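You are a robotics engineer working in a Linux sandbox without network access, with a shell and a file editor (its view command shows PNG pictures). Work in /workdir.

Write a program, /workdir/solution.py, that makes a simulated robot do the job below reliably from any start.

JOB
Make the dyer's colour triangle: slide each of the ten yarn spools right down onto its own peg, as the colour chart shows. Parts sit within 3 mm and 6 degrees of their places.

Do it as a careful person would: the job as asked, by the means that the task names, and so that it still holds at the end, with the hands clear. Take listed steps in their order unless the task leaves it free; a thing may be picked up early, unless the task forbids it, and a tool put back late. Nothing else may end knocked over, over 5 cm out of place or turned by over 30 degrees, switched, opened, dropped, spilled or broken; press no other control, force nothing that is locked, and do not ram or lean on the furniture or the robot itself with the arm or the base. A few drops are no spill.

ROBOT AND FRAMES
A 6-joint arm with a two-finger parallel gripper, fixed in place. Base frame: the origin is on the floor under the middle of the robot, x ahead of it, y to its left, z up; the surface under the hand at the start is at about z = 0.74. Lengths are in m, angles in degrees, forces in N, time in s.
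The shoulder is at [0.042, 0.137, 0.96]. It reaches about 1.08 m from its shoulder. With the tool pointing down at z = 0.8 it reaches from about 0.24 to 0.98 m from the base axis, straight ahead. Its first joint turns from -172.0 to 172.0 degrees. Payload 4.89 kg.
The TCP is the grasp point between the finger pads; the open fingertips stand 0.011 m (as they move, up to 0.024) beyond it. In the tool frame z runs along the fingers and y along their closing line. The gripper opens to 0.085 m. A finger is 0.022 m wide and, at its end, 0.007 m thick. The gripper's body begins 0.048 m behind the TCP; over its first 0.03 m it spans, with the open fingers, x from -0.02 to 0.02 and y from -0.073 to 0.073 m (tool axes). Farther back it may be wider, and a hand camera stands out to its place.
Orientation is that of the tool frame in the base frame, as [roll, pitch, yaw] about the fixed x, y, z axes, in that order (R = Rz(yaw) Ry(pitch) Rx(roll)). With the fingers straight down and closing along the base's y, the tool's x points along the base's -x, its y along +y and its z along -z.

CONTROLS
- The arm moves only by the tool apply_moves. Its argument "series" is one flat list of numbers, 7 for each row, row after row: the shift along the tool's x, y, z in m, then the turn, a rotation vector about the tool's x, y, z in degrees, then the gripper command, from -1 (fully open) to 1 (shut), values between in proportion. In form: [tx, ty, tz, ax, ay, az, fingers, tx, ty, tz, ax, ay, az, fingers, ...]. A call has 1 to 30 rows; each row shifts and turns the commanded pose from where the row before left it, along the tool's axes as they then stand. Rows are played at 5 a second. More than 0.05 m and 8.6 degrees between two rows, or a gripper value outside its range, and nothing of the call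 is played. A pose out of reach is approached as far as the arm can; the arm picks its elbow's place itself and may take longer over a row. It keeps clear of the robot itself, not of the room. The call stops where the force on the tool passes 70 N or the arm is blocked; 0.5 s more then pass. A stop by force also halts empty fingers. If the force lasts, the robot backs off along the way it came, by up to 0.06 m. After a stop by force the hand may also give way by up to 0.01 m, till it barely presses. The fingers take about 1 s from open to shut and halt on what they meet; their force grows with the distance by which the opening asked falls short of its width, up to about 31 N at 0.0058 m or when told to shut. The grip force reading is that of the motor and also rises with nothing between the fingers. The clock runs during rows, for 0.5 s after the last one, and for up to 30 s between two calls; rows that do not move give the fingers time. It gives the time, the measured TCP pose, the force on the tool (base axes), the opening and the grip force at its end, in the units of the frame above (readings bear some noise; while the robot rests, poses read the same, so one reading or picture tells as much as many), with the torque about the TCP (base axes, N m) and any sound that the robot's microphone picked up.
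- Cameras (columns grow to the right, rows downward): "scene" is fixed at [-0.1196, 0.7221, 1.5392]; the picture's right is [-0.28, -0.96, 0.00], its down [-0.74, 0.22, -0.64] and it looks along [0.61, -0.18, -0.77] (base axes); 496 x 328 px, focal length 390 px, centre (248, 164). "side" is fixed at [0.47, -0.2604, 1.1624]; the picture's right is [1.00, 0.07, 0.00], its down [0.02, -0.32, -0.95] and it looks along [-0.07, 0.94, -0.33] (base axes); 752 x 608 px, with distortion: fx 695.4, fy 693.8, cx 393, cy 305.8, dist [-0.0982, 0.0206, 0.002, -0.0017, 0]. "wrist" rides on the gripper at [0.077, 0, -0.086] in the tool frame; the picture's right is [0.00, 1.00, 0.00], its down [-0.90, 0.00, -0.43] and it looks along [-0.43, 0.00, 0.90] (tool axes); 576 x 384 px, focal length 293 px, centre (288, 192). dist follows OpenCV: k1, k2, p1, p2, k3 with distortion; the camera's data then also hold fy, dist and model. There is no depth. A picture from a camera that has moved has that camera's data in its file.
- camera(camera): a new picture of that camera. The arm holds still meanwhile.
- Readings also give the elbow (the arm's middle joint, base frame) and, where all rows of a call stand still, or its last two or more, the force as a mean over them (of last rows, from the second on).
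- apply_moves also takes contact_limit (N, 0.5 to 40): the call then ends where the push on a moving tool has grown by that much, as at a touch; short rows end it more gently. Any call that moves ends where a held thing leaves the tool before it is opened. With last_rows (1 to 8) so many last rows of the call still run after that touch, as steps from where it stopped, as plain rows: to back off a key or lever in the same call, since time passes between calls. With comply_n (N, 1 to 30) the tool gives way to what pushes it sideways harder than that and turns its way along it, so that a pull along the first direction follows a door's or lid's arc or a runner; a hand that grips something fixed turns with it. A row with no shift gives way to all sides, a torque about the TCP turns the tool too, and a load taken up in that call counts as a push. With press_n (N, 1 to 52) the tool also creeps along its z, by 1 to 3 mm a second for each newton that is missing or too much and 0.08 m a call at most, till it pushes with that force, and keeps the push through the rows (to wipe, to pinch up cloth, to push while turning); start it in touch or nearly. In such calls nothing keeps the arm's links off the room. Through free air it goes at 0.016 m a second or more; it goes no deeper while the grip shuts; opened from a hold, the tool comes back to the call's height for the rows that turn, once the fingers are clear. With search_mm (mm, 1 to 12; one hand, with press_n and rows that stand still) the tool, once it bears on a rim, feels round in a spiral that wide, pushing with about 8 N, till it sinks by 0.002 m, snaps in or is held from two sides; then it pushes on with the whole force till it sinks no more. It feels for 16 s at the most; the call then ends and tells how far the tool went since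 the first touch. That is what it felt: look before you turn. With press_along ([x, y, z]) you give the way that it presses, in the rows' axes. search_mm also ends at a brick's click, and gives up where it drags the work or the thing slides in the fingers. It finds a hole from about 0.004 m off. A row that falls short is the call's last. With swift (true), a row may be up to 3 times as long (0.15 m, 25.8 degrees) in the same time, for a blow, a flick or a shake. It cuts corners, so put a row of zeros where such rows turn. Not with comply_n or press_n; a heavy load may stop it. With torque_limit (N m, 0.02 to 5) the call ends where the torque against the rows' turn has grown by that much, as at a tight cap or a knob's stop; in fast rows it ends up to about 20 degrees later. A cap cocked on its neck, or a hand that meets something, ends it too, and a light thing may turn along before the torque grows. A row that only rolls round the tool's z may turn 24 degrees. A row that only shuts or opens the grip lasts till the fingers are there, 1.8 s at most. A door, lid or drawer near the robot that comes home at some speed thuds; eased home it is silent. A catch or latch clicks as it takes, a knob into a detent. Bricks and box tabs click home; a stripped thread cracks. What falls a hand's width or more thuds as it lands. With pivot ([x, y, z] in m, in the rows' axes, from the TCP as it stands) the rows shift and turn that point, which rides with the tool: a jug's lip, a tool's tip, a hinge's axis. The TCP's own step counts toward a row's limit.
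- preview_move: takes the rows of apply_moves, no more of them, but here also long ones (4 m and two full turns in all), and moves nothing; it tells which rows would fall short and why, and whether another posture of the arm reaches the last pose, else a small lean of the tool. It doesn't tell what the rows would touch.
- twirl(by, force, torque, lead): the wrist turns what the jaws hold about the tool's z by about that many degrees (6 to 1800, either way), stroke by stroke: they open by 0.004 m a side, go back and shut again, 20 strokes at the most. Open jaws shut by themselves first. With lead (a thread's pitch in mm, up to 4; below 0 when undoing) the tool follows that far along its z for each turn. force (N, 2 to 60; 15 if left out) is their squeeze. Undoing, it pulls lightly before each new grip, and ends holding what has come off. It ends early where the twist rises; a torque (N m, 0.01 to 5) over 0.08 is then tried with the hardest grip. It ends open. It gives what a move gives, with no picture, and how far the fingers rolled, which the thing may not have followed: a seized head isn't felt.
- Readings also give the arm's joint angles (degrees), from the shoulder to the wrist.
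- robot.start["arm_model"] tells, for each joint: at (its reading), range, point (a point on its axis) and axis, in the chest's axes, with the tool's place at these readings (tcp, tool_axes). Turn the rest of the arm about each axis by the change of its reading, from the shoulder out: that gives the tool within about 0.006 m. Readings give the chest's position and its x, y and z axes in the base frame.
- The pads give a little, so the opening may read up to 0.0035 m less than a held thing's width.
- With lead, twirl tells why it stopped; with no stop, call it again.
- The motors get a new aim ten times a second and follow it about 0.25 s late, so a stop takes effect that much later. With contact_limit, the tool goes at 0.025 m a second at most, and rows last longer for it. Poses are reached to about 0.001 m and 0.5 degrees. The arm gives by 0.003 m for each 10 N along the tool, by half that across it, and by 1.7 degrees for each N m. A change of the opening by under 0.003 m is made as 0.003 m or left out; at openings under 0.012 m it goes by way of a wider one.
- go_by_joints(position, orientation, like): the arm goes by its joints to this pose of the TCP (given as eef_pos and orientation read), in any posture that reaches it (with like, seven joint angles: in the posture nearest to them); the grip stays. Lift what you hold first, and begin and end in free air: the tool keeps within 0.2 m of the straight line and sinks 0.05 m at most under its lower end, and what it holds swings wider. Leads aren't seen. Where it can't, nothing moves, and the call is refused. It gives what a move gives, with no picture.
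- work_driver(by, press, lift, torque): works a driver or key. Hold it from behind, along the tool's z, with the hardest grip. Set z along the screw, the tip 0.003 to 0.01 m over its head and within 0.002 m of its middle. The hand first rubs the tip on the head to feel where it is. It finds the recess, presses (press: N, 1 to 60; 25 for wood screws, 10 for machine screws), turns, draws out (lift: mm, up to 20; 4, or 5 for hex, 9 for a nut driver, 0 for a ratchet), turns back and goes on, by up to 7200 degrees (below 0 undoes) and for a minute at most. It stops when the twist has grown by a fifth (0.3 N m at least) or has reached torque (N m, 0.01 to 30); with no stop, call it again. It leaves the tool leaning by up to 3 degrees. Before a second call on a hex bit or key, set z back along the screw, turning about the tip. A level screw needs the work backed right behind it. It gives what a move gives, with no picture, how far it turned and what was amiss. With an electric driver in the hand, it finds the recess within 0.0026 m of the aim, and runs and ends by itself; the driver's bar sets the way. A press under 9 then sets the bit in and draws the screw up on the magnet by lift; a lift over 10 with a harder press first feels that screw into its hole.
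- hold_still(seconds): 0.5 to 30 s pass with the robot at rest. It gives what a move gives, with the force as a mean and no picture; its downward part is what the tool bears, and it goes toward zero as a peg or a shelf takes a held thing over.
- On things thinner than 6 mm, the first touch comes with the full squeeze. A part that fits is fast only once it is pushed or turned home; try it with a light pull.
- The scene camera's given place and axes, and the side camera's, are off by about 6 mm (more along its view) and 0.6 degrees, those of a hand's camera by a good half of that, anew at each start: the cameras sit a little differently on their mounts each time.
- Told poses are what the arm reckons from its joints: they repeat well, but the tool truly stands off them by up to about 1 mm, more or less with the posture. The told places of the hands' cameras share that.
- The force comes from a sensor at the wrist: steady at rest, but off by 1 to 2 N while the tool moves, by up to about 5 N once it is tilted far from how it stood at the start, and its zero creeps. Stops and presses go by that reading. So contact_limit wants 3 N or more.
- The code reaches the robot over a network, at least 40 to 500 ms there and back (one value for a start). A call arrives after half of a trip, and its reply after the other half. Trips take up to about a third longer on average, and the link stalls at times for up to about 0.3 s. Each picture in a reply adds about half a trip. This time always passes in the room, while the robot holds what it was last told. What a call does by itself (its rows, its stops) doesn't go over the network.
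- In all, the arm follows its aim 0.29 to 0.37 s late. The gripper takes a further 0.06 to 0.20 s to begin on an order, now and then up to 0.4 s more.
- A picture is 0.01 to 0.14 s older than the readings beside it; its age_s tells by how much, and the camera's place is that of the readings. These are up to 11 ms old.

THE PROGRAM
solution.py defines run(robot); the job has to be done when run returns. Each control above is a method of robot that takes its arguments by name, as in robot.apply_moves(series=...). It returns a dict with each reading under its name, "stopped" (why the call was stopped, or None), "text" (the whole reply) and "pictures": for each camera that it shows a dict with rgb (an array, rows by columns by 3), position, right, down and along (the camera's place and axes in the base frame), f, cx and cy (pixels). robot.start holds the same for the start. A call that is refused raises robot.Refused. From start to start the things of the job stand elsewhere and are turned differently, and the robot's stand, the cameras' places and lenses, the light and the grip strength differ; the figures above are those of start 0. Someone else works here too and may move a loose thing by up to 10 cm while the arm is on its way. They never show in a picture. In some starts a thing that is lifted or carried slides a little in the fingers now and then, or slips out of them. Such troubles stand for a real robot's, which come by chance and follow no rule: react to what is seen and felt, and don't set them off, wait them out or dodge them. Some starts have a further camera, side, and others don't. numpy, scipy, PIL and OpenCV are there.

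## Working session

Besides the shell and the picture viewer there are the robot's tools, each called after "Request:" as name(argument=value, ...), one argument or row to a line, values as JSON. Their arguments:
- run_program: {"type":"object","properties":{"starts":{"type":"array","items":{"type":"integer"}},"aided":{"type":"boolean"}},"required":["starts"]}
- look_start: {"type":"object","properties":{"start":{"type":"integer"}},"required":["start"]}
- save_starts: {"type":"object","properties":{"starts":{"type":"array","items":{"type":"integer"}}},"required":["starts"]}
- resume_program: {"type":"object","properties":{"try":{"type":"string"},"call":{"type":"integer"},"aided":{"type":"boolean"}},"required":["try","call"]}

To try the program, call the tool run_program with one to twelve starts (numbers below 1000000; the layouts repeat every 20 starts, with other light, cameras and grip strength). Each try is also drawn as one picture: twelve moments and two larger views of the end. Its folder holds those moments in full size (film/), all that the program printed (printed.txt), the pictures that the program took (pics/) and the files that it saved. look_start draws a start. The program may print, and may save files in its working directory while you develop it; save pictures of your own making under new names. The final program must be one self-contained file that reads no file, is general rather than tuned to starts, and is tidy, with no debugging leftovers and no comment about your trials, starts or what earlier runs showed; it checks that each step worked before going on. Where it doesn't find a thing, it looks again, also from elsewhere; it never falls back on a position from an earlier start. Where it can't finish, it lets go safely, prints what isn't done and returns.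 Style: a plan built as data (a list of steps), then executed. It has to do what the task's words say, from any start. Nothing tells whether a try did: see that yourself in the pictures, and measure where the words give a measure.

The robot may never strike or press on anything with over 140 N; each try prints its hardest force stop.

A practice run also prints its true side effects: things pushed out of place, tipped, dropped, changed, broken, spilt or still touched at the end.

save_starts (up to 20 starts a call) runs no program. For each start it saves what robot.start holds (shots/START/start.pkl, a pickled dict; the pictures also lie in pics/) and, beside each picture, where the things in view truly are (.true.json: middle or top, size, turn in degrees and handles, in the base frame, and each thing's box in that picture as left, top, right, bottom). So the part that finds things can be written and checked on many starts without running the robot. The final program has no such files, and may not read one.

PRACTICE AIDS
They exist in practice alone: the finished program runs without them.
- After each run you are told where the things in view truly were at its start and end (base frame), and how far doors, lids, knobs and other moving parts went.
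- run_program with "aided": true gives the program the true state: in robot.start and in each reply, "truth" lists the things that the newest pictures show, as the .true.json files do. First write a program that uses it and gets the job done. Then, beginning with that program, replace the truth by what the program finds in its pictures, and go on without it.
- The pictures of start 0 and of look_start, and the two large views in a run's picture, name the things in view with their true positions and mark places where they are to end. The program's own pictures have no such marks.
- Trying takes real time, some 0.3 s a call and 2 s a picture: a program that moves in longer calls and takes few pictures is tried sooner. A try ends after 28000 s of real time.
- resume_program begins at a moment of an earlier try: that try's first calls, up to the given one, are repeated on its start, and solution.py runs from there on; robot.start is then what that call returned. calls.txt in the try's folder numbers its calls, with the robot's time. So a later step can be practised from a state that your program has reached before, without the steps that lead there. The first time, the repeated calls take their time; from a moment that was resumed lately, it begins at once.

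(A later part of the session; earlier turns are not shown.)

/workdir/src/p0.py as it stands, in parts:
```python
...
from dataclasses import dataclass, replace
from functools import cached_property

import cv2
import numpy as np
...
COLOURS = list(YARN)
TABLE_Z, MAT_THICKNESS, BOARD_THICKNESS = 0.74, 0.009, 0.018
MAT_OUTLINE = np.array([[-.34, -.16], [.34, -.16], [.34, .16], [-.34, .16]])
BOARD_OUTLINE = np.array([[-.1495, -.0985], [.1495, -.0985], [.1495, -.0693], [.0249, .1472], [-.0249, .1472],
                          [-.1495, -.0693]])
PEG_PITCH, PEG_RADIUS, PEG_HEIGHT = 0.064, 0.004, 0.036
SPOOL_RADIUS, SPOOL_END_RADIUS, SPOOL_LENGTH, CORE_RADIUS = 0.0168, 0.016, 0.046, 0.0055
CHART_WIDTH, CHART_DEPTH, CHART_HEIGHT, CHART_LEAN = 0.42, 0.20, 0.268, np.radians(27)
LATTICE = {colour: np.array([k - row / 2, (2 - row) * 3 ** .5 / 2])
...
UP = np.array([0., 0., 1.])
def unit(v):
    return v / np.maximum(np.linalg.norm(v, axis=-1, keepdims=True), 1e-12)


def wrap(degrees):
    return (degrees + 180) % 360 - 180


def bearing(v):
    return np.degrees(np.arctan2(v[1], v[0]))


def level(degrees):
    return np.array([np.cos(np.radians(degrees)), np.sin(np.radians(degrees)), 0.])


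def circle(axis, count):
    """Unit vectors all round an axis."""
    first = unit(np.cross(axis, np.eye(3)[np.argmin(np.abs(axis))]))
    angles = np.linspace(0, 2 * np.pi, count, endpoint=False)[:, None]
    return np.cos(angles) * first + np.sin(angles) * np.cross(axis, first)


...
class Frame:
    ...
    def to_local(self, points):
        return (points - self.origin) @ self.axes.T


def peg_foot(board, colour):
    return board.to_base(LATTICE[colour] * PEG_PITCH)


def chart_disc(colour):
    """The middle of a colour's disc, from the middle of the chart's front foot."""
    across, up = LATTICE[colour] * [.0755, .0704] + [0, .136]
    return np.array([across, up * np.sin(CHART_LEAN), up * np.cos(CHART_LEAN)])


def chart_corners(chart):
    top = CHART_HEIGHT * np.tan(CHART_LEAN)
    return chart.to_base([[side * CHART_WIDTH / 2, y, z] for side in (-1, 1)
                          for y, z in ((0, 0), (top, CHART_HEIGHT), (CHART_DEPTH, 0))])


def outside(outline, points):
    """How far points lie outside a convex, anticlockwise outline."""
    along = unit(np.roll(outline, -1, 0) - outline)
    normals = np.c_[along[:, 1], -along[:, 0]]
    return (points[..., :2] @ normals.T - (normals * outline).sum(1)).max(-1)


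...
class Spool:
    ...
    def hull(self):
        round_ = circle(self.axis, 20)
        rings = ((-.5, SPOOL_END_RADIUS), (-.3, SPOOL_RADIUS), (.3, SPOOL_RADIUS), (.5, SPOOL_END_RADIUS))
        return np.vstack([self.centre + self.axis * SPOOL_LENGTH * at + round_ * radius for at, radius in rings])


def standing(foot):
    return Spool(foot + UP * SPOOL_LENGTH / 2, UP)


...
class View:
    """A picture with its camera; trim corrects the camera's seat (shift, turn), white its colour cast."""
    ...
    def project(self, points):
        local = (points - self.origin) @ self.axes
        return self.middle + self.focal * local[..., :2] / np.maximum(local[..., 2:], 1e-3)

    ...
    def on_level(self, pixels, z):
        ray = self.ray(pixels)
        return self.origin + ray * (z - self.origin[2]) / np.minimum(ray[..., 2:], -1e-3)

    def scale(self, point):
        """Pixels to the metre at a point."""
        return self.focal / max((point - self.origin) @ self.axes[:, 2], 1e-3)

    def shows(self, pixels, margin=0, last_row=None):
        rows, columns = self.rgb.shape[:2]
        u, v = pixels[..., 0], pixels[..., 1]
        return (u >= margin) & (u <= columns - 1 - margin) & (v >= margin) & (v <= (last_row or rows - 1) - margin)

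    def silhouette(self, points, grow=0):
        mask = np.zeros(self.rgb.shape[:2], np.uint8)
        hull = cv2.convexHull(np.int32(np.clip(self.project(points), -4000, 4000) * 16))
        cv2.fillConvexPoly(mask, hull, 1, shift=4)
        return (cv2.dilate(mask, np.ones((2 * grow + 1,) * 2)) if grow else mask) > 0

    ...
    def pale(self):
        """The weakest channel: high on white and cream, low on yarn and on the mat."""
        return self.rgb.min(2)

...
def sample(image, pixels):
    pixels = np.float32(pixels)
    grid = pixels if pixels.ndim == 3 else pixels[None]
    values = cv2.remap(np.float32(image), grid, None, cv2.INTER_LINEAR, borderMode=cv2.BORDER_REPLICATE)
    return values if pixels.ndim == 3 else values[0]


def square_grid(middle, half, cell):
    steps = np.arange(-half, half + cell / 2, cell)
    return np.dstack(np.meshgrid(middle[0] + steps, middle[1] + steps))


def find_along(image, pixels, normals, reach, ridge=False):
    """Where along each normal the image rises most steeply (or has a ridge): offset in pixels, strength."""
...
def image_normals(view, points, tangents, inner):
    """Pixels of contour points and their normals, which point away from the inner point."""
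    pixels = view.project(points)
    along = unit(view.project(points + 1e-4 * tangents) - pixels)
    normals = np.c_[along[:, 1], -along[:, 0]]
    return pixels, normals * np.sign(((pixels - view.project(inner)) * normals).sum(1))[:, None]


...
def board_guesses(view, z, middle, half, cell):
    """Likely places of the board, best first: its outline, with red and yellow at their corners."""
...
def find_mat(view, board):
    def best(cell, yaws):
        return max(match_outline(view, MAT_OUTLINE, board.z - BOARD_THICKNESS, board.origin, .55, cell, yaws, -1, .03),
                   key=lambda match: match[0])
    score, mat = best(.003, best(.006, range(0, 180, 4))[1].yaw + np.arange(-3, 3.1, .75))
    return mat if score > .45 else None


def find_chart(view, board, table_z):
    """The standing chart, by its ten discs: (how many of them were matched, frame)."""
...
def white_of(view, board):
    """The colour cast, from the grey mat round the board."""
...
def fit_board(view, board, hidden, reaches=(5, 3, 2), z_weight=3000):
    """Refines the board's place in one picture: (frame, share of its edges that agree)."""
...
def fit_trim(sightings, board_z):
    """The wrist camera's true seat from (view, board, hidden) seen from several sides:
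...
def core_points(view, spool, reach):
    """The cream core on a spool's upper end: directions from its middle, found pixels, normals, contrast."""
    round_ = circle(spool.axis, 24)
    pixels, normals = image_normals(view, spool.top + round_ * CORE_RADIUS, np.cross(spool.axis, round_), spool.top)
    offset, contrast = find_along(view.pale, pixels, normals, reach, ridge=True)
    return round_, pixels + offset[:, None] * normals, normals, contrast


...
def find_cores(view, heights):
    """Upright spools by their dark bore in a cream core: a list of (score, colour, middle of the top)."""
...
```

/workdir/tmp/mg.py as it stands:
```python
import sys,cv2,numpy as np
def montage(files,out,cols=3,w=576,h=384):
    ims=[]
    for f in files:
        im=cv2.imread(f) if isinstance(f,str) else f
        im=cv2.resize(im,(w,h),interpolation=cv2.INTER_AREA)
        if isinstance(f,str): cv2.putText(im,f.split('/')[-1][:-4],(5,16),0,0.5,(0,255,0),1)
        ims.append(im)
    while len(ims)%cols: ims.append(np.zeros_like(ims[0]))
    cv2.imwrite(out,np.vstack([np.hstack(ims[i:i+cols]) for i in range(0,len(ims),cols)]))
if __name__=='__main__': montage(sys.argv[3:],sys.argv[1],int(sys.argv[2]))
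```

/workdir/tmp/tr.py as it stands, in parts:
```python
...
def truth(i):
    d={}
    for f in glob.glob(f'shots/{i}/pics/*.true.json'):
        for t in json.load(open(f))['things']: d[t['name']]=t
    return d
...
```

Request:
run_program(
  starts=[2],
)

```text
start 2: the program ran to its end; ended at 42 s after 40 calls; force stops 0; side effects: none; picture: runs/006_start2/film.png
truly, at the start (base frame, m): triangle peg board middle [0.623, 0.007, 0.776], turned -90.0 degrees; yellow yarn spool middle [0.588, -0.324, 0.772], turned -41.0 degrees; gold yarn spool middle [0.48, 0.379, 0.763], turned -25.0 degrees; green yarn spool middle [0.675, -0.278, 0.772], turned 26.0 degrees; orange yarn spool middle [0.707, 0.228, 0.772], turned 155.0 degrees; brown yarn spool middle [0.703, -0.202, 0.772], turned -126.0 degrees; teal yarn spool middle [0.619, 0.212, 0.772], turned 164.0 degrees; red yarn spool middle [0.52, -0.203, 0.772], turned -85.0 degrees; pink yarn spool middle [0.699, 0.292, 0.772], turned -163.0 degrees; purple yarn spool middle [0.519, 0.217, 0.772], turned 90.0 degrees; blue yarn spool middle [0.62, -0.198, 0.772], turned -11.0 degrees; black work board middle [0.62, 0.007, 0.744], turned -90.0 degrees; standing colour chart middle [0.896, 0.01, 0.873], turned -90.0 degrees
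truly, at the end (base frame, m): triangle peg board middle [0.623, 0.007, 0.776], turned -90.0 degrees; yellow yarn spool middle [0.588, -0.324, 0.772], turned -41.0 degrees; gold yarn spool middle [0.48, 0.379, 0.763], turned -25.0 degrees; green yarn spool middle [0.675, -0.278, 0.772], turned 26.0 degrees; orange yarn spool middle [0.707, 0.228, 0.772], turned 155.0 degrees; brown yarn spool middle [0.703, -0.202, 0.772], turned -126.0 degrees; teal yarn spool middle [0.619, 0.212, 0.772], turned 164.0 degrees; red yarn spool middle [0.52, -0.203, 0.772], turned -85.0 degrees; pink yarn spool middle [0.699, 0.292, 0.772], turned -163.0 degrees; purple yarn spool middle [0.544, -0.025, 0.79], turned 90.0 degrees; blue yarn spool middle [0.62, -0.198, 0.772], turned -11.0 degrees; black work board middle [0.62, 0.007, 0.744], turned -90.0 degrees; standing colour chart middle [0.896, 0.01, 0.873], turned -90.0 degrees
last pose from here)', 'pictures': {}}
hover 4 err [-0.6  0.2  0.1] [ 0.1  0.1 -0. ]  2.0 [0.5, -0.4, 0.1]
  hold [-0.7  0.1  0.3]
zero 1 err [-0.7  0.1  0.3] [-0. -0.  0.]  4.7 [0.6, -0.3, 0.0]
x+.4 1 err [-0.3 -0.2  0.3] [-0. -0.  0.]  5.7 [0.4, -0.5, -0.2]
x+.4 1 err [0.1 0.1 0.3] [-0. -0.  0.]  6.7 [0.2, -0.6, 0.5]
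x+.4 1 err [-0.3  0.1  0.3] [-0. -0.  0.]  7.8 [0.0, 0.0, 0.7]
x-.4 1 err [0.1 0.1 0.3] [-0. -0.  0.]  8.8 [0.3, -0.2, 0.6]
x-.4 1 err [0.5 0.1 0.3] [-0. -0.  0.]  9.8 [0.5, -0.5, 0.6]
x-.4 1 err [ 0.  -0.6  0.4] [-0. -0.  0.]  10.8 [-0.1, -0.6, 0.0]
y+.4 1 err [0.3 0.5 0.4] [-0. -0.  0.]  11.8 [0.7, 0.0, -0.2]
y+.4 1 err [0.3 0.1 0.5] [-0. -0.  0.]  12.9 [0.6, 0.0, -0.3]
y+.4 1 err [ 0.3 -0.3  0.4] [-0. -0.  0.]  13.9 [0.5, 0.0, -0.1]
y-.4 1 err [0.3 0.1 0.5] [-0. -0.  0.]  14.9 [0.7, 0.1, -0.3]
y-.4 1 err [0.3 0.5 0.5] [-0. -0.  0.]  15.9 [0.5, 0.1, -0.3]
y-.4 1 err [-0.2 -0.6  0.3] [-0. -0.  0.]  16.9 [0.7, -0.7, -0.1]
down 2 err [-0.5  0.5  0.4] [-0.   0.1  0. ]  18.1 [0.3, -0.3, -0.3]
shut 1 err [ 0.2 -0.4  0.4] [-0.1 -0.   0. ]  19.7 [0.2, 0.0, 0.0]
up 2 err [ 0.3 -0.2  0.1] [-0.1 -0.   0. ]  20.9 [0.3, -0.1, -0.3]
carry 6 err [ 0.2 -0.4 -0.2] [-0. -0.  0.]  23.1 [0.2, -0.4, 0.1]
  hold [ 0.2  0.  -0.2]
over 1 err [ 0.1  0.4 -0.2] [-0. -0.  0.]  26.2 [0.6, -1.1, -0.3]
  hold [ 0.2  0.5 -0.1]
in 1 err [ 0.4  0.4 -0.3] [-0. -0.  0.]  29.2 [0.9, 0.1, 0.7]
in 1 err [0.4 0.4 0.3] [-0.1 -0.   0. ]  30.2 [-0.1, -0.1, -0.3]
in 1 err [0.5 0.3 0.2] [-0. -0.  0.]  31.2 [0.4, -1.2, -0.2]
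in 1 err [ 0.5  0.1 -0.5] [-0.1 -0.   0. ]  32.4 [1.2, 0.6, -0.7]
in 1 err [0.7 0.6 5.5] [-0. -0.  0.] stopped in row 1: th 34.4 [0.6, 0.0, 0.6]
clock: 34.4
eef_pos: [0.5433, -0.0244, 0.8025]
orientation: [180.0, 0.0, 180.0]
force: [0.6, 0.0, 0.6]
wrist_torque: [0.01, 0.06, 0.02]
grip_width: 0.034
grip_force: 32.2
joint angles: [-19.0, 18.6, 0.0, 125.7, 144.3, 90.0, -19.0]
elbow: [0.1911, -0.038, 1.3629]
joints allow a turn about the tool's z of: [190.0, -150.0]
chest position: [0.0002, -0.0002, 0.9599]
chest axes: [[1.0, 0.0, 0.0], [0.0, 1.0, 0.0], [0.0, 0.0, 1.0]]
stopped in row 1: the force on the tool changed by as much as was asked; the commanded pose now lies on the row's line, as far along as the tool got
open 1 err [0. 0. 0.] [0. 0. 0.]  36.1 [0.1, 0.2, 0.5]
up 2 err [-0.6 -0.2  0.1] [-0.  -0.1  0. ]  37.7 [0.6, -0.1, -0.6]
up 2 err [-0.9  0.3 -0.3] [-0.   0.1  0. ]  39.2 [0.4, -0.7, -0.6]
up 5 err [-0.9 -0.2 -0.3] [-0.  -0.1  0. ]  41.3 [0.2, -0.4, -0.4]
```

```bash
cd /workdir; head -2 runs/006_start2/printed.txt | cut -c1-900; python3 tmp/mg.py tmp/a.png 3 $(ls runs/006_start2/pics/*wrist.png | tail -6)
```

```text
{'stopped': None, 'text': 'every row is in reach', 'every row is in reach': '', 'pictures': {}}
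{'stopped': None, 'text': 'would fall short: row 1 (row 1: joint 3 at its end (1 is at the shoulder); short by 0.4 m and 0.0 degrees; no clear posture reaches the last pose from here)', 'would fall short': 'row 1 (row 1: joint 3 at its end (1 is at the shoulder); short by 0.4 m and 0.0 degrees; no clear posture reaches the last pose from here)', 'pictures': {}}
```

View /workdir/tmp/a.png

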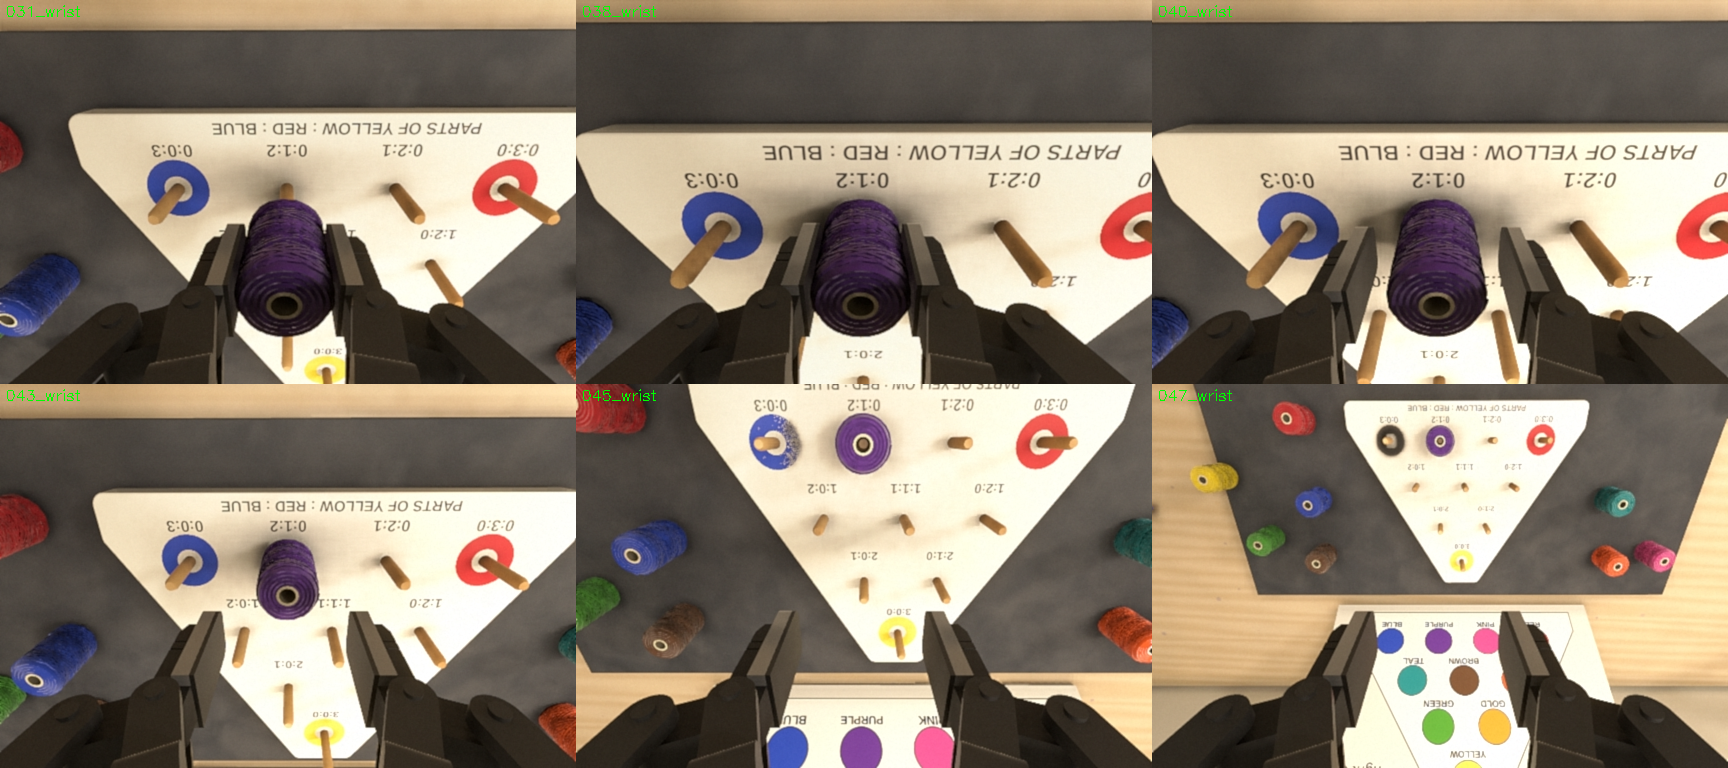

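```bash
cd /workdir; cat >> src/p0.py <<'E'


def crossing(views, points):
    """Where the lines of sight to these points meet: (point, the largest miss)."""
    across = [np.eye(3) - np.outer(ray, ray) for ray in (unit(p - view.origin) for view, p in zip(views, points))]
    point = np.linalg.lstsq(sum(across), sum(a @ view.origin for a, view in zip(across, views)), rcond=1e-4)[0]
    return point, max(np.linalg.norm(a @ (point - view.origin)) for a, view in zip(across, views))


def yarn_patches(view, colour, unknown, z):
    """Patches of a yarn colour that are about as large as a spool: their middles at the given height."""
    mask = cv2.morphologyEx(np.uint8(view.dyed(colour) * ~unknown), cv2.MORPH_OPEN, np.ones((4, 4)))
    count, _, boxes, middles = cv2.connectedComponentsWithStats(cv2.morphologyEx(mask, cv2.MORPH_CLOSE, np.ones((5, 5))))
    patches = []
    for k in range(1, count):
        point = view.on_level(middles[k], z)
        area = boxes[k, cv2.CC_STAT_AREA] / view.scale(point) ** 2 * (view.ray(middles[k]) @ view.axes[:, 2])
        if .2 < area / (2 * SPOOL_RADIUS * SPOOL_LENGTH) < 2:
            patches.append(point)
    return patches


class Outline:
    """Compares a spool's silhouette with the yarn that one picture shows round a point."""

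    def __init__(self, view, colour, unknown, point):
        half = int(.05 * view.scale(point))
        self.view, self.corner = view, np.round(view.project(point)) - half
        window = square_grid((half, half), half, 1) + self.corner
        dyed = cv2.morphologyEx(view.dyed(colour), cv2.MORPH_CLOSE, np.ones((3, 3)))
        dyed = sample(cv2.morphologyEx(dyed, cv2.MORPH_OPEN, np.ones((3, 3))), window)
        self.known = view.shows(window) & (sample(unknown, window) == 0)
        self.yarn = dyed * self.known

    def cover(self, points):
        mask = np.zeros(self.yarn.shape, np.uint8)
        corners = np.clip(self.view.project(points) - self.corner, -2000, 2000)
        return cv2.fillConvexPoly(mask, cv2.convexHull(np.int32(corners * 16)), 255, cv2.LINE_AA, 4) / np.float32(255)

    def overlap(self, spool):
        near_end = spool.top if (self.view.origin - spool.centre) @ spool.axis > 0 else spool.foot
        counted = self.known * (1 - self.cover(near_end + circle(spool.axis, 10) * 1.3 * CORE_RADIUS))
        model = self.cover(spool.hull()) * counted
        both = (model * self.yarn).sum()
        return both / (model.sum() + (self.yarn * counted).sum() - both + 1)


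def fit_outlines(outlines, guesses, build, steps):
    """The spool, built from its parameters, that covers the yarn best: (spool, overlap)."""
    def misfit(q):
        spool = build(q)
        return 1 - np.mean([outline.overlap(spool) for outline in outlines])

    def refine(q):
        simplex = q + np.vstack([np.zeros(len(q)), np.diag(steps)])
        return minimize(misfit, q, method="Nelder-Mead", options={"initial_simplex": simplex, "maxfev": 45 * len(q)})
    best = refine(min(map(refine, sorted(np.array(guesses), key=misfit)[:3]), key=lambda fit: fit.fun).x)
    return build(best.x), 1 - best.fun


def loose_spool(q):
    """A spool from its middle, the bearing of its axis and the axis's rise."""
    axis = level(q[3]) * np.cos(np.radians(q[4])) + UP * np.sin(np.radians(q[4]))
    return Spool(np.array(q[:3]), axis if axis[2] >= 0 else -axis)


def gripped_spool(q):
    """A spool in the tool's frame from its middle and its swing between the pads."""
    return Spool(np.array(q[:3]), np.array([np.sin(q[3] / .03), 0, -np.cos(q[3] / .03)]))


def fit_gripped(view, pose, held):
    """Refines a held spool by its core and its lower rim: (spool in the tool's frame, whether both were clear)."""
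    q = first = np.r_[held.centre, .03 * np.arctan2(held.axis[0], -held.axis[2])]
    for reach in (5, 3, 2):
        spool = pose.carry(gripped_spool(q))
        core_round, core_found, core_normals, contrast = core_points(view, spool, reach)
        rim_round = circle(spool.axis, 60)
        rim_round = rim_round[rim_round @ pose.axes[:, 0] > .6]
        rim = spool.foot + rim_round * SPOOL_END_RADIUS
        pixels, rim_normals = image_normals(view, rim, np.cross(spool.axis, rim_round), spool.centre)
        offset, slope = find_along(view.pale, pixels, rim_normals, reach + 1)
        rim_found, sharp = pixels + offset[:, None] * rim_normals, slope > 12
        local = (np.vstack([spool.top + core_round * CORE_RADIUS, rim[sharp]]) - pose.position) @ pose.axes
        found, normals = np.vstack([core_found, rim_found[sharp]]), np.vstack([core_normals, rim_normals[sharp]])

        def errors(new, old=q):
            turn = Rotation.from_rotvec([0, (old[3] - new[3]) / .03, 0])
            points = pose.to_base(turn.apply(local - old[:3]) + new[:3])
            return np.r_[((found - view.project(points)) * normals).sum(1), (new - first) * 150]
        q = least_squares(errors, q, x_scale=.001, loss="soft_l1", f_scale=.5).x
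        close = np.abs(errors(q)[:-4]) < 1.2
    count = len(core_found)
    return gripped_spool(q), close[:count].mean() > .7 and np.median(contrast) > 8 and close[count:].sum() >= 6
E
cat > src/p1.py <<'E'


# ---------------------------------------------------------------- the arm

FULL_OPENING, OPENING = 0.085, 0.052
CAMERA = np.array([.077, 0, -.086])
GRIP_DEPTH = 0.011              # of the TCP under an upright spool's top
TILT_RANGE = (-42, 54)          # beyond these the hand's cameras come too near the table


class Trouble(Exception):
    """A step did not work out; it may be tried again after a fresh look."""


@dataclass(frozen=True)
class Pose:
    """The tool points down; its camera looks towards heading, and tilt leans the wrist that way."""
    position: np.ndarray
    heading: float
    tilt: float = 0.

    @property
    def axes(self):
        return Rotation.from_euler("ZY", [self.heading, self.tilt + 180], degrees=True).as_matrix()

    def to_base(self, points):
        return points @ self.axes.T + self.position

    def carry(self, held):
        return Spool(self.to_base(held.centre), self.axes @ held.axis)

    def take(self, spool):
        axis = spool.axis @ self.axes
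        return Spool((spool.centre - self.position) @ self.axes, axis if axis[2] < 0 else -axis)

    def raised(self, by):
        return replace(self, position=self.position + UP * by)


def posed(local, target, heading, tilt=0.):
    """The pose that brings a point of the tool's frame to the target."""
    return Pose(target - Pose(target, heading, tilt).axes @ local, heading, tilt)


def viewpoint(target, heading, distance, slant, tilt=0.):
    """The pose from which the wrist camera sees the target, slant degrees off the tool's axis."""
    ray = np.array([-np.sin(np.radians(slant)), 0, np.cos(np.radians(slant))])
    return posed(CAMERA + ray * distance, target, heading, tilt)


def tilt_to_stand(held):
    return float(np.degrees(np.arctan2(held.axis[0], -held.axis[2])))


def between(start, end, step, turn):
    """Poses from start to end; the heading turns the way that keeps the last joint off its stops."""
    outwards = bearing(start.position)
    swing = wrap(bearing(end.position) - outwards)
    swing += wrap(end.heading - bearing(end.position)) - wrap(start.heading - outwards)
    lean = end.tilt - start.tilt
    count = int(max(1, np.ceil(np.linalg.norm(end.position - start.position) / step), np.ceil(np.hypot(swing, lean) / turn)))
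    return [Pose(start.position + (end.position - start.position) * share, start.heading + swing * share,
                 start.tilt + lean * share) for share in np.arange(1, count + 1) / count]


def box_edges(low, high):
    counts = np.int32(np.ceil(np.abs(np.subtract(high, low)) / .012)) + 1
    index = np.indices(counts).reshape(3, -1).T
    index = index[((index == 0) | (index == counts - 1)).sum(1) >= 2]
    return low + index / (counts - 1) * np.subtract(high, low)


def hand_points(opening):
    """Points on the edges of the fingers, the gripper and its cameras, in the tool's frame."""
    inner, tip = opening / 2, .024 - .013 * (opening / FULL_OPENING) ** 2
    finger = np.vstack([box_edges((-.011, inner, tip - .038), (.011, inner + .008, tip)),
                        box_edges((-.02, inner, -.06), (.02, inner + .03, tip - .036))])
    return np.vstack([finger, finger * [1, -1, 1],
                      box_edges((-.02, -.073, -.09), (.02, .073, -.048)),
                      box_edges((-.04, -.04, -.19), (.04, .04, -.08)),
                      box_edges((.064, -.02, -.122), (.11, .02, -.076)),
                      box_edges((-.064, -.025, -.135), (-.035, .025, -.09))])


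def wrist_points(pose):
    """Middles of the wrist's housings."""
    middle = pose.to_base(np.array([0, 0, -.242]))
    reach = middle[:2] - [.06, 0]
    side = level(bearing(reach) + 90 - np.degrees(np.arcsin(min(1, .137 / np.linalg.norm(reach)))))
    second = middle + .1 * unit(np.cross(side, pose.axes[:, 2]))
    return np.array([middle, second, second - .065 * side, second - .13 * side])


class Arm:
    """Moves the tool between poses and keeps track of the pose that was last commanded."""

    def __init__(self, robot):
        self.robot, self.reading = robot, robot.start
        self.opening = FULL_OPENING
        self.aim = self.pose

    @property
    def axes(self):
        return Rotation.from_euler("xyz", self.reading["orientation"], degrees=True).as_matrix()

    @property
    def pose(self):
        heading = bearing(self.axes[:, 1]) - 90
        tilt = np.degrees(np.arctan2(-self.axes[:, 2] @ level(heading), -self.axes[2, 2]))
        return Pose(np.array(self.reading["eef_pos"], float), wrap(heading), tilt)

    def path(self, stops, step=.045, turn=8.):
        poses = [self.aim]
        for stop in stops:
            poses += between(poses[-1], stop, step, turn)
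        return poses

    def rows(self, poses):
        grip = 1 - 2 * self.opening / FULL_OPENING
        return [[*(new.position - old.position) @ old.axes,
                 *Rotation.from_matrix(old.axes.T @ new.axes).as_rotvec(degrees=True), grip]
                for old, new in zip(poses, poses[1:])]

    def reaches(self, stops):
        try:
            reply = self.robot.preview_move(series=np.ravel(self.rows(self.path(stops, .25, 40.))).tolist())
        except self.robot.Refused:
            return False
        return "short" not in reply["text"]

    def play(self, rows, goal, **guards):
        """Plays rows; the aim is then the goal, drawn a little towards the reading, or the reading if far off."""
        self.reading = self.robot.apply_moves(series=np.ravel(rows).tolist(), **guards)
        now = self.pose
        miss, twist, lean = now.position - goal.position, wrap(now.heading - goal.heading), now.tilt - goal.tilt
        arrived = np.linalg.norm(miss) < .003 and max(abs(twist), abs(lean)) < 1.5
        share = np.where(np.abs(miss) < .0015, .2, 1.)
        turn_share = .2 if max(abs(twist), abs(lean)) < .7 else 1.
        self.aim = Pose(goal.position + miss * share, goal.heading + twist * turn_share, goal.tilt + lean * turn_share)
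        return arrived and not self.reading["stopped"]

    def go(self, *stops, step=.045, **guards):
        """Moves through the stops; False if the arm was stopped or fell short."""
        poses = self.path(stops, step)
        for first in range(0, len(poses) - 1, 30):
            part = poses[first:first + 31]
            if not self.play(self.rows(part), part[-1], **guards):
                return False
        return True

    def set_fingers(self, opening):
        self.opening = opening
        self.play(self.rows([self.aim, self.aim]), self.aim)

    def feel_in(self):
        """Feels round under a light push until what the tool holds sinks in."""
        down = (-UP @ self.aim.axes).tolist()
        self.play(self.rows([self.aim] * 6), self.aim, press_n=9, search_mm=4, press_along=down)

    @property
    def holds(self):
        return self.opening == 0 and .026 < self.reading["grip_width"] < .039


# ---------------------------------------------------------------- what stands where

class World:
    def __init__(self):
        self.board = self.mat = self.chart = None
        self.spools = {}        # colour: where it was last seen, unless it is in the hand

    @property
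    def levels(self):
        """Heights of the board, the mat and the table."""
        return self.board.z - np.cumsum([0, BOARD_THICKNESS, MAT_THICKNESS])

    def floor(self, point):
        if outside(BOARD_OUTLINE, self.board.to_local(point)) < .004:
            return self.levels[0]
        return self.levels[1 if outside(MAT_OUTLINE, self.mat.to_local(point)) < .002 else 2]

    def floor_gap(self, points):
        gaps = [points[:, 2] - self.levels[2]]
        for frame, outline in ((self.board, BOARD_OUTLINE), (self.mat, MAT_OUTLINE)):
            local = frame.to_local(points)
            gaps.append(np.maximum(outside(outline, local), local[:, 2]))
        return np.min(gaps)

    def gap(self, points, ignore=None):
        """The least distance of the points from the pegs, the spools and the chart."""
        bodies = [(peg_foot(self.board, colour), UP, PEG_RADIUS, PEG_HEIGHT) for colour in COLOURS]
        bodies += [(spool.centre, spool.axis, SPOOL_RADIUS, SPOOL_LENGTH / 2)
                   for colour, spool in self.spools.items() if colour != ignore]
        middles, axes, radii, halves = (np.array(part) for part in zip(*bodies))
        offsets = points[:, None] - middles
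        along = (offsets * axes).sum(2)
        across = np.sqrt(np.maximum((offsets ** 2).sum(2) - along ** 2, 0))
        gap = np.maximum(across - radii, np.abs(along) - halves).min()
        if self.chart:
            x, y, z = self.chart.to_local(points).T
            face = z * np.sin(CHART_LEAN) - y * np.cos(CHART_LEAN)
            gap = min(gap, np.max([face, np.abs(x) - CHART_WIDTH / 2, z - CHART_HEIGHT], 0).min() - .006)
        return gap

    def room(self, pose, opening, ignore=None, held=None):
        """The least distance of the hand, the wrist and a held spool from things; negative if under a surface."""
        hand, wrist = pose.to_base(hand_points(opening)), wrist_points(pose)
        if self.floor_gap(hand) < .0015 or self.floor_gap(wrist) < .075:
            return -1.
        if held:
            hand = np.vstack([hand, pose.carry(held).hull()])
        return min(self.gap(hand, ignore), self.gap(wrist, ignore) - .065)

    def seated(self, colour):
        spool = self.spools.get(colour)
        return bool(spool and spool.axis[2] > .995 and np.linalg.norm(spool.foot - peg_foot(self.board, colour)) < .003)

    def hidden(self, view, but=None):
        """The part of a picture that known spools take up."""
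        mask = np.zeros(view.pale.shape, bool)
        for colour, spool in self.spools.items():
            if colour != but and view.shows(view.project(spool.centre), -60):
                mask |= view.silhouette(spool.hull(), 3)
        return mask

    def lookalikes(self, view, colour):
        """The part of a picture where this colour may be hidden or may be something other than its spool."""
        mask = self.hidden(view, colour) & (view.labels != COLOURS.index(colour))
        for name in COLOURS:
            foot = peg_foot(self.board, name)
            mask |= view.silhouette(np.vstack([foot + UP * z + PEG_RADIUS * circle(UP, 8) for z in (0, PEG_HEIGHT)]), 1)
        if colour in RINGED:
            mask |= view.silhouette(peg_foot(self.board, colour) + RING_RADIUS * circle(UP, 16), 2)
        if self.chart:
            face = self.chart.to_base(chart_disc(colour))
            normal = self.chart.to_base([0, -np.cos(CHART_LEAN), np.sin(CHART_LEAN)]) - self.chart.origin
            mask |= view.silhouette(face + .036 * circle(normal, 12))
        return mask

    def note_cores(self, view, skip=None):
        """Enters the upright spools that a picture shows and returns their colours."""
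        seen = set()
        for _, colour, top in find_cores(view, self.levels[:2] + SPOOL_LENGTH):
            pixel = view.project(top)
            printed = np.linalg.norm(view.on_level(pixel, self.board.z) - peg_foot(self.board, colour)) < .008
            if colour in seen or colour == skip or (printed and colour in RINGED):
                continue
            tops = [view.on_level(pixel, z + SPOOL_LENGTH) for z in self.levels]
            top = min(tops, key=lambda top: abs(top[2] - SPOOL_LENGTH - self.floor(top)))
            self.spools[colour] = standing(top - UP * SPOOL_LENGTH)
            seen.add(colour)
        return seen


# ---------------------------------------------------------------- the job

class Dyer:
    def __init__(self, robot):
        self.robot, self.arm, self.world = robot, Arm(robot), World()
        self.trim, self.white = np.zeros(6), np.array([1.05, 1., .95])
        self.holding = self.held = None     # the colour in the hand, and that spool in the tool's frame

    # ---- looking and moving

    def look(self):
        return View(self.robot.camera(camera="wrist")["pictures"]["wrist"], self.trim, self.white)

    def go(self, *stops, **options):
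        arrived = self.arm.go(*stops, **options)
        self.check_grip()
        if not arrived:
            raise Trouble(f"the arm did not arrive ({self.arm.reading['stopped'] or 'out of reach'})")

    def check_grip(self):
        if self.holding and not self.arm.holds:
            colour, self.holding, self.held = self.holding, None, None
            raise Trouble(f"the {colour} spool left the fingers")

    def room(self, pose, ignore=None):
        opening = 2 * SPOOL_RADIUS if self.holding else self.arm.opening
        return self.world.room(pose, opening, ignore, self.held)

    def route(self, goal):
        """Stops that lead to the goal: up, across and down, as low as is clear; None if none is."""
        start = self.arm.aim
        lowest = max(min(start.position[2], goal.position[2]), self.world.board.z + .096)
        for height in lowest + np.array([0, .04, .08, .14, .22]):
            ends = [pose.raised(max(0, height - pose.position[2])) for pose in (start, goal)]
            if all(self.room(pose) > .008 for pose in ends[:1] + between(*ends, .025, 12.)):
                stops = [stop for stop, pose in zip(ends, (start, goal)) if stop.position[2] > pose.position[2] + 1e-4]
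                return stops + [goal]
        return None

    def travel(self, goals, then=lambda goal: []):
        """Goes to the first goal that has a clear route and, with the stops after it, is in reach."""
        for goal in goals:
            stops = self.route(goal)
            if stops and self.arm.reaches(stops + then(goal)):
                self.go(*stops)
                return goal
        raise Trouble("no clear way there")

    def headings(self, point, span=90, step=15):
        """Headings at a point, those nearest to straight outwards first."""
        return [bearing(point) + turn for turn in sorted(range(-span, span + 1, step), key=abs)]

    def look_at(self, point, distance, slant, turn=0):
        poses = (viewpoint(point, heading + turn, distance * farther, slant)
                 for farther in (1, 1.3, 1.7, .8) for heading in self.headings(point, 60, 30))
        self.travel(pose for pose in poses if self.room(pose) > .015)
        return self.look()

    def look_from_high(self, point, turn=0, distance=.5, tilt=0.):
        """A picture from above everything on the table."""
        for lower in (0, .06, .12):
            pose = viewpoint(point, bearing(point) + turn, distance - lower, 13, tilt)
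            start = self.arm.aim.raised(max(0, min(pose.position[2], point[2] + .3) - self.arm.aim.position[2]))
            if self.arm.reaches([start, pose]):
                self.go(start, pose)
                return self.look()
        return None

    # ---- the board

    def board_in(self, view, near):
        """The board as a picture from high above shows it, or None."""
        z = self.world.board.z if self.world.board else near[2]
        weight = 3000 if self.world.board else 100
        for score, guess in board_guesses(view, z, near, .5, .004)[:4]:
            hidden = np.zeros(view.pale.shape, bool)
            if self.world.mat:
                for colour in COLOURS:
                    if self.world.seated(colour):
                        hidden |= view.silhouette(standing(peg_foot(guess, colour)).hull(), 2)
            board, agreement = fit_board(view, guess, hidden, (6, 4, 3, 2), weight)
            if score > .6 and agreement > .5:
                return board
        return None

    def board_places(self):
        """Where to look for the board: as the scene camera suggests, then all round the arm."""
        z = TABLE_Z + MAT_THICKNESS + BOARD_THICKNESS
        picture = self.robot.start["pictures"]["scene"]
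        for _ in range(2):
            yield board_guesses(View(picture, white=self.white), z, (.35, .1), .85, .007)[0][1].origin
            picture = self.robot.camera(camera="scene")["pictures"]["scene"]
        for angle in (0, 40, 80, -40, -80):
            yield .62 * level(angle) + UP * z

    def find_board(self):
        self.world = World()
        for place in self.board_places():
            for _ in range(2):
                view = self.look_from_high(place)
                board = view and self.board_in(view, place)
                if board and np.linalg.norm((board.origin - place)[:2]) < .06:
                    self.white = white_of(view, board)
                    return self.calibrate(view, board)
                if view is None:
                    break
                score, guess = board_guesses(view, place[2], place, .5, .006)[0]
                if score < .6:
                    break
                place = guess.origin
        raise Trouble("the peg board was not found")

    def calibrate(self, first, board):
        """Finds the wrist camera's true seat from views of the board from several sides."""
        z = TABLE_Z + MAT_THICKNESS + BOARD_THICKNESS
        nothing = np.zeros(first.pale.shape, bool)
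        sightings = [(first, board, nothing)]
        for turn, tilt in ((-90, 0), (0, 20), (90, 0), (0, -20)):
            view = self.look_from_high(np.r_[board.x, board.y, z], turn, .33, tilt)
            if view:
                seen, agreement = fit_board(view, board, nothing, (12, 9, 6, 4, 2), 100)
                if agreement > .5:
                    sightings.append((view, seen, nothing))
        if len(sightings) < 4:
            raise Trouble("the board was not seen from enough sides")
        trim, board, disagreement = fit_trim(sightings, z)
        if disagreement > .0025:
            raise Trouble("the views of the board disagree")
        self.trim, self.world.board = trim, board

    def move_board(self, board):
        """Enters the board's new place; the spools on it go along."""
        old = self.world.board
        for colour, spool in self.world.spools.items():
            if spool.axis[2] > .995 and abs(spool.foot[2] - old.z) < .002:
                self.world.spools[colour] = standing(board.to_base(old.to_local(spool.foot)))
        self.world.board = board

    def track_board(self, view):
        """Refines the board's place in a close picture; False if it is not where it was."""
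        hidden = self.world.hidden(view)
        if self.held:
            hidden |= view.silhouette(self.arm.pose.carry(self.held).hull(), 6)
        board, agreement = fit_board(view, self.world.board, hidden)
        if agreement > .7:
            self.move_board(board)
        return agreement > .7

    def survey(self):
        """Looks over the whole work place: the board, the mat, the chart and the spools."""
        world = self.world
        for turn in (0, 50, -50):
            view = self.look_from_high(world.board.origin, turn)
            board = view and self.board_in(view, world.board.origin)
            if board:
                break
        else:
            raise Trouble("the peg board is not in view")
        self.move_board(board)
        world.mat = world.mat or find_mat(view, board)
        discs, chart = find_chart(view, board, world.levels[2])
        if discs < 4.5 and not world.chart:
            scene = View(self.robot.camera(camera="scene")["pictures"]["scene"], white=self.white)
            discs, chart = find_chart(scene, board, world.levels[2])
        if discs >= 4.5:
            world.chart = chart
        self.note_all(view)

    def note_all(self, view):
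        """Enters the upright spools of a picture from high above, and looks for the others by their yarn."""
        world = self.world
        seen = world.note_cores(view, self.holding)
        for colour in COLOURS:
            if colour in seen or colour == self.holding or world.seated(colour):
                continue
            spool = self.spot(view, colour)
            if spool:
                world.spools[colour] = spool

    # ---- finding one spool

    def spot(self, view, colour):
        """A spool of this colour that rests on its side or end anywhere in one picture, or None."""
        unknown = self.world.lookalikes(view, colour)
        best, best_overlap = None, .55
        for point in yarn_patches(view, colour, unknown, self.world.levels[1] + SPOOL_RADIUS):
            if np.linalg.norm(point - self.world.board.origin) > .8:
                continue
            z = self.world.floor(point) + SPOOL_RADIUS
            point = view.on_level(view.project(point), z)
            outline = Outline(view, colour, unknown, point)
            guesses = [np.r_[point[:2], angle] for angle in range(0, 180, 30)]
            spool, overlap = fit_outlines([outline], guesses, lambda q: loose_spool([*q[:2], z, q[2], 0]), (.004, .004, 15))
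            if overlap > best_overlap:
                best, best_overlap = spool, overlap
        return best

    def search(self, colour):
        """Looks for a spool from high above, then from all round the work place."""
        world = self.world
        world.spools.pop(colour, None)
        self.survey()
        places = [world.mat.to_base(offset) for offset in ((.35, 0), (-.35, 0))]
        places += [place - .22 * unit(world.mat.origin * [1, 1, 0]) for place in places + [world.mat.origin]]
        looks = [(world.board.origin, 45, .33), (world.board.origin, -45, .33)] + [(place, 0, .45) for place in places]
        for place, turn, distance in looks:
            if colour in world.spools:
                return
            view = self.look_from_high(place, turn, distance)
            if view:
                self.note_all(view)
        if colour not in world.spools:
            raise Trouble(f"the {colour} spool was not found")

    def measure_loose(self, colour, first, guess):
        """Measures a spool that lies or leans, by its outline from three sides."""
        views = [first] + [self.look_at(guess.centre, .21, 23, turn) for turn in (-55, 55)]
        outlines = [Outline(view, colour, self.world.lookalikes(view, colour), guess.centre) for view in views]
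        guesses = [np.r_[guess.centre + UP * up, bearing(guess.axis) + turn, rise] for up in (0, .012)
                   for turn in range(0, 360, 45) for rise in (0, 35, 70)]
        spool, overlap = fit_outlines(outlines, guesses, loose_spool, (.003, .003, .003, 10, 10))
        return spool if overlap > .75 else None

    # ---- taking hold

    def grasps(self, colour, spool):
        """Poses that take the spool with room round the hand, best first."""
        lean = np.degrees(np.arccos(min(1., spool.axis[2])))
        if lean < 4:
            options = [(Pose(spool.top - UP * GRIP_DEPTH, heading), abs(heading - bearing(spool.centre)) / 90)
                       for heading in self.headings(spool.centre, 150)]
        else:
            options = []
            for heading in (bearing(spool.axis), bearing(spool.axis) + 180):
                along = np.degrees(np.arctan2(spool.axis @ level(heading), spool.axis[2]))
                for tilt in (along, -40, -36, -20, 0, 20, 40, 50, 54):
                    pose = Pose(spool.centre, heading, tilt)
                    after = tilt_to_stand(pose.take(spool))
                    reach_in = -.012 if abs(after) < 20 else -.006
                    pose = posed(np.array([0, 0, -reach_in]), spool.centre, heading, tilt)
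                    lowest = self.world.floor_gap(pose.to_base(hand_points(2 * SPOOL_RADIUS)))
                    cost = 0 if abs(after) < 20 else 3 if TILT_RANGE[0] <= after <= TILT_RANGE[1] else 9
                    if TILT_RANGE[0] <= tilt <= TILT_RANGE[1] and lowest > -.008:
                        options.append((pose.raised(max(0, .003 - lowest)), cost + abs(tilt) / 60))
        ranked = []
        for pose, cost in options:
            for opening in (OPENING, OPENING - .008):
                room = self.world.room(pose, opening, colour)
                if room > 0 and abs(wrap(pose.heading - bearing(pose.position))) < 160:
                    ranked.append((cost + 600 * max(0, .008 - room) + 100 * (OPENING - opening), pose, opening))
        return [(pose, opening) for _, pose, opening in sorted(ranked, key=lambda entry: entry[0])]

    def hover(self, colour, spool):
        """Brings the open hand over the best grasp; returns that grasp."""
        self.world.spools[colour] = spool
        for grasp, opening in self.grasps(colour, spool)[:8]:
            self.arm.opening = opening
            above = grasp.raised(max(.05, self.world.board.z + .096 - grasp.position[2]))
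            stops = self.route(above)
            if stops and self.arm.reaches(stops + [grasp]):
                self.go(*stops)
                return grasp
        raise Trouble(f"there is no room to take the {colour} spool")

    def approach(self, colour):
        """Measures the spool from close by and ends over it: (spool, grasp), or None if it sits on its peg."""
        world = self.world
        for _ in range(4):
            if colour not in world.spools:
                self.search(colour)
            first = self.look_at(world.spools[colour].centre, .22, 14)
            if colour in world.note_cores(first):
                if world.seated(colour):
                    return None
                rough = world.spools[colour]
                grasp = self.hover(colour, rough)
                second = self.look()
                if colour not in world.note_cores(second):
                    continue
                top, miss = crossing([first, second], [rough.top, world.spools[colour].top])
                if miss > .002 or np.linalg.norm(top - rough.top) > .025:
                    continue
                if np.abs(top[2] - SPOOL_LENGTH - world.levels).min() < .003:
                    floor = world.levels[np.argmin(np.abs(top[2] - SPOOL_LENGTH - world.levels))]
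                    spool = standing(second.on_level(second.project(top), floor + SPOOL_LENGTH) - UP * SPOOL_LENGTH)
                    return spool, replace(grasp, position=spool.top - UP * GRIP_DEPTH)
                guess = Spool(top - UP * SPOOL_LENGTH / 2, level(0))
            else:
                guess = self.spot(first, colour)
            spool = guess and self.measure_loose(colour, first, guess)
            if spool:
                grasp = self.hover(colour, spool)
                view = self.look()
                if Outline(view, colour, world.lookalikes(view, colour), spool.centre).overlap(spool) > .55:
                    return spool, grasp
            world.spools.pop(colour, None)
        raise Trouble(f"the {colour} spool could not be measured")

    def take(self, colour, spool, grasp):
        """Goes down round the spool and shuts the fingers."""
        self.world.spools[colour] = spool
        above = replace(grasp, position=np.r_[grasp.position[:2], self.arm.aim.position[2]])
        self.go(above, grasp.raised(.04))
        if not self.arm.go(grasp, contact_limit=5):
            self.arm.go(above)
            raise Trouble(f"the fingers met something at the {colour} spool")
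        opening = self.arm.opening
        self.arm.set_fingers(0)
        if not self.arm.holds:
            self.arm.set_fingers(opening)
            self.arm.go(above)
            raise Trouble(f"the fingers missed the {colour} spool")
        held = self.arm.pose.take(spool)
        self.holding, self.held = colour, Spool(held.centre * [1, 0, 1], unit(held.axis * [1, 0, 1]))
        del self.world.spools[colour]

    def let_go(self):
        """Opens the fingers where the spool stands and lifts the hand off it."""
        colour, spool = self.holding, self.arm.pose.carry(self.held)
        self.holding = self.held = None
        self.world.spools[colour] = spool
        roomy = self.world.room(self.arm.aim, OPENING, colour) > .003
        self.arm.set_fingers(OPENING if roomy else OPENING - .008)
        self.go(self.arm.aim.raised(.063))

    # ---- setting down and threading

    def measure_held(self, view):
        """Measures how the spool sits in the fingers; False if that can't be made out."""
        pose, colour = self.arm.pose, self.holding
        held, clear = fit_gripped(view, pose, self.held)
        if not clear:
            outline = Outline(view, colour, self.world.lookalikes(view, colour), pose.carry(self.held).centre)
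            guesses = [(x, z, .03 * np.radians(swing)) for x in (-.005, 0, .005) for z in (.006, .012, .018, .024)
                       for swing in range(-30, 31, 15)]
            spool, overlap = fit_outlines([outline], guesses, lambda q: pose.carry(gripped_spool([q[0], 0, *q[1:]])),
                                          (.002, .002, .003))
            if overlap < .7:
                return False
            self.held = pose.take(spool)
            held, clear = fit_gripped(view, pose, self.held)
        if clear:
            self.held = held
        return clear

    def set_down(self):
        """Puts the held spool on a free part of the mat: upright if the hand can lean so far, else on its side."""
        world, held = self.world, self.held
        tilt = tilt_to_stand(held)
        upright = TILT_RANGE[0] - 4 <= tilt <= TILT_RANGE[1] + 4
        tilt = np.clip(tilt, *TILT_RANGE) if upright else tilt - 90 * np.sign(tilt)
        rest = SPOOL_LENGTH / 2 if upright else SPOOL_RADIUS
        spots = [world.mat.to_base([x, y, rest]) for x in np.arange(-.3, .301, .03) for y in np.arange(-.12, .121, .03)]
        spots = [spot for spot in spots if world.gap(spot[None]) > .05
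                 and outside(BOARD_OUTLINE, world.board.to_local(spot)) > .05]
        spots.sort(key=lambda spot: np.linalg.norm(spot - self.arm.aim.position))

        def places():
            for margin in (.02, .008):
                for spot in spots:
                    for heading in self.headings(spot, 150, 30):
                        pose = posed(held.centre, spot, heading, tilt)
                        again = posed(np.array([0, 0, .006]), spot + UP * .002, heading, 50)
                        if (world.room(pose.raised(.002), OPENING) > margin
                                and (upright or world.room(again, OPENING) > margin)):
                            yield pose.raised(.015)
        self.travel(islice(places(), 20), lambda goal: [goal.raised(-.015)])
        self.arm.go(self.arm.aim.raised(-.025), contact_limit=4)
        self.check_grip()
        self.let_go()

    def over_peg(self, colour, heading, height, ahead=0.):
        """The pose that holds the spool upright with its foot so high over the board at its peg."""
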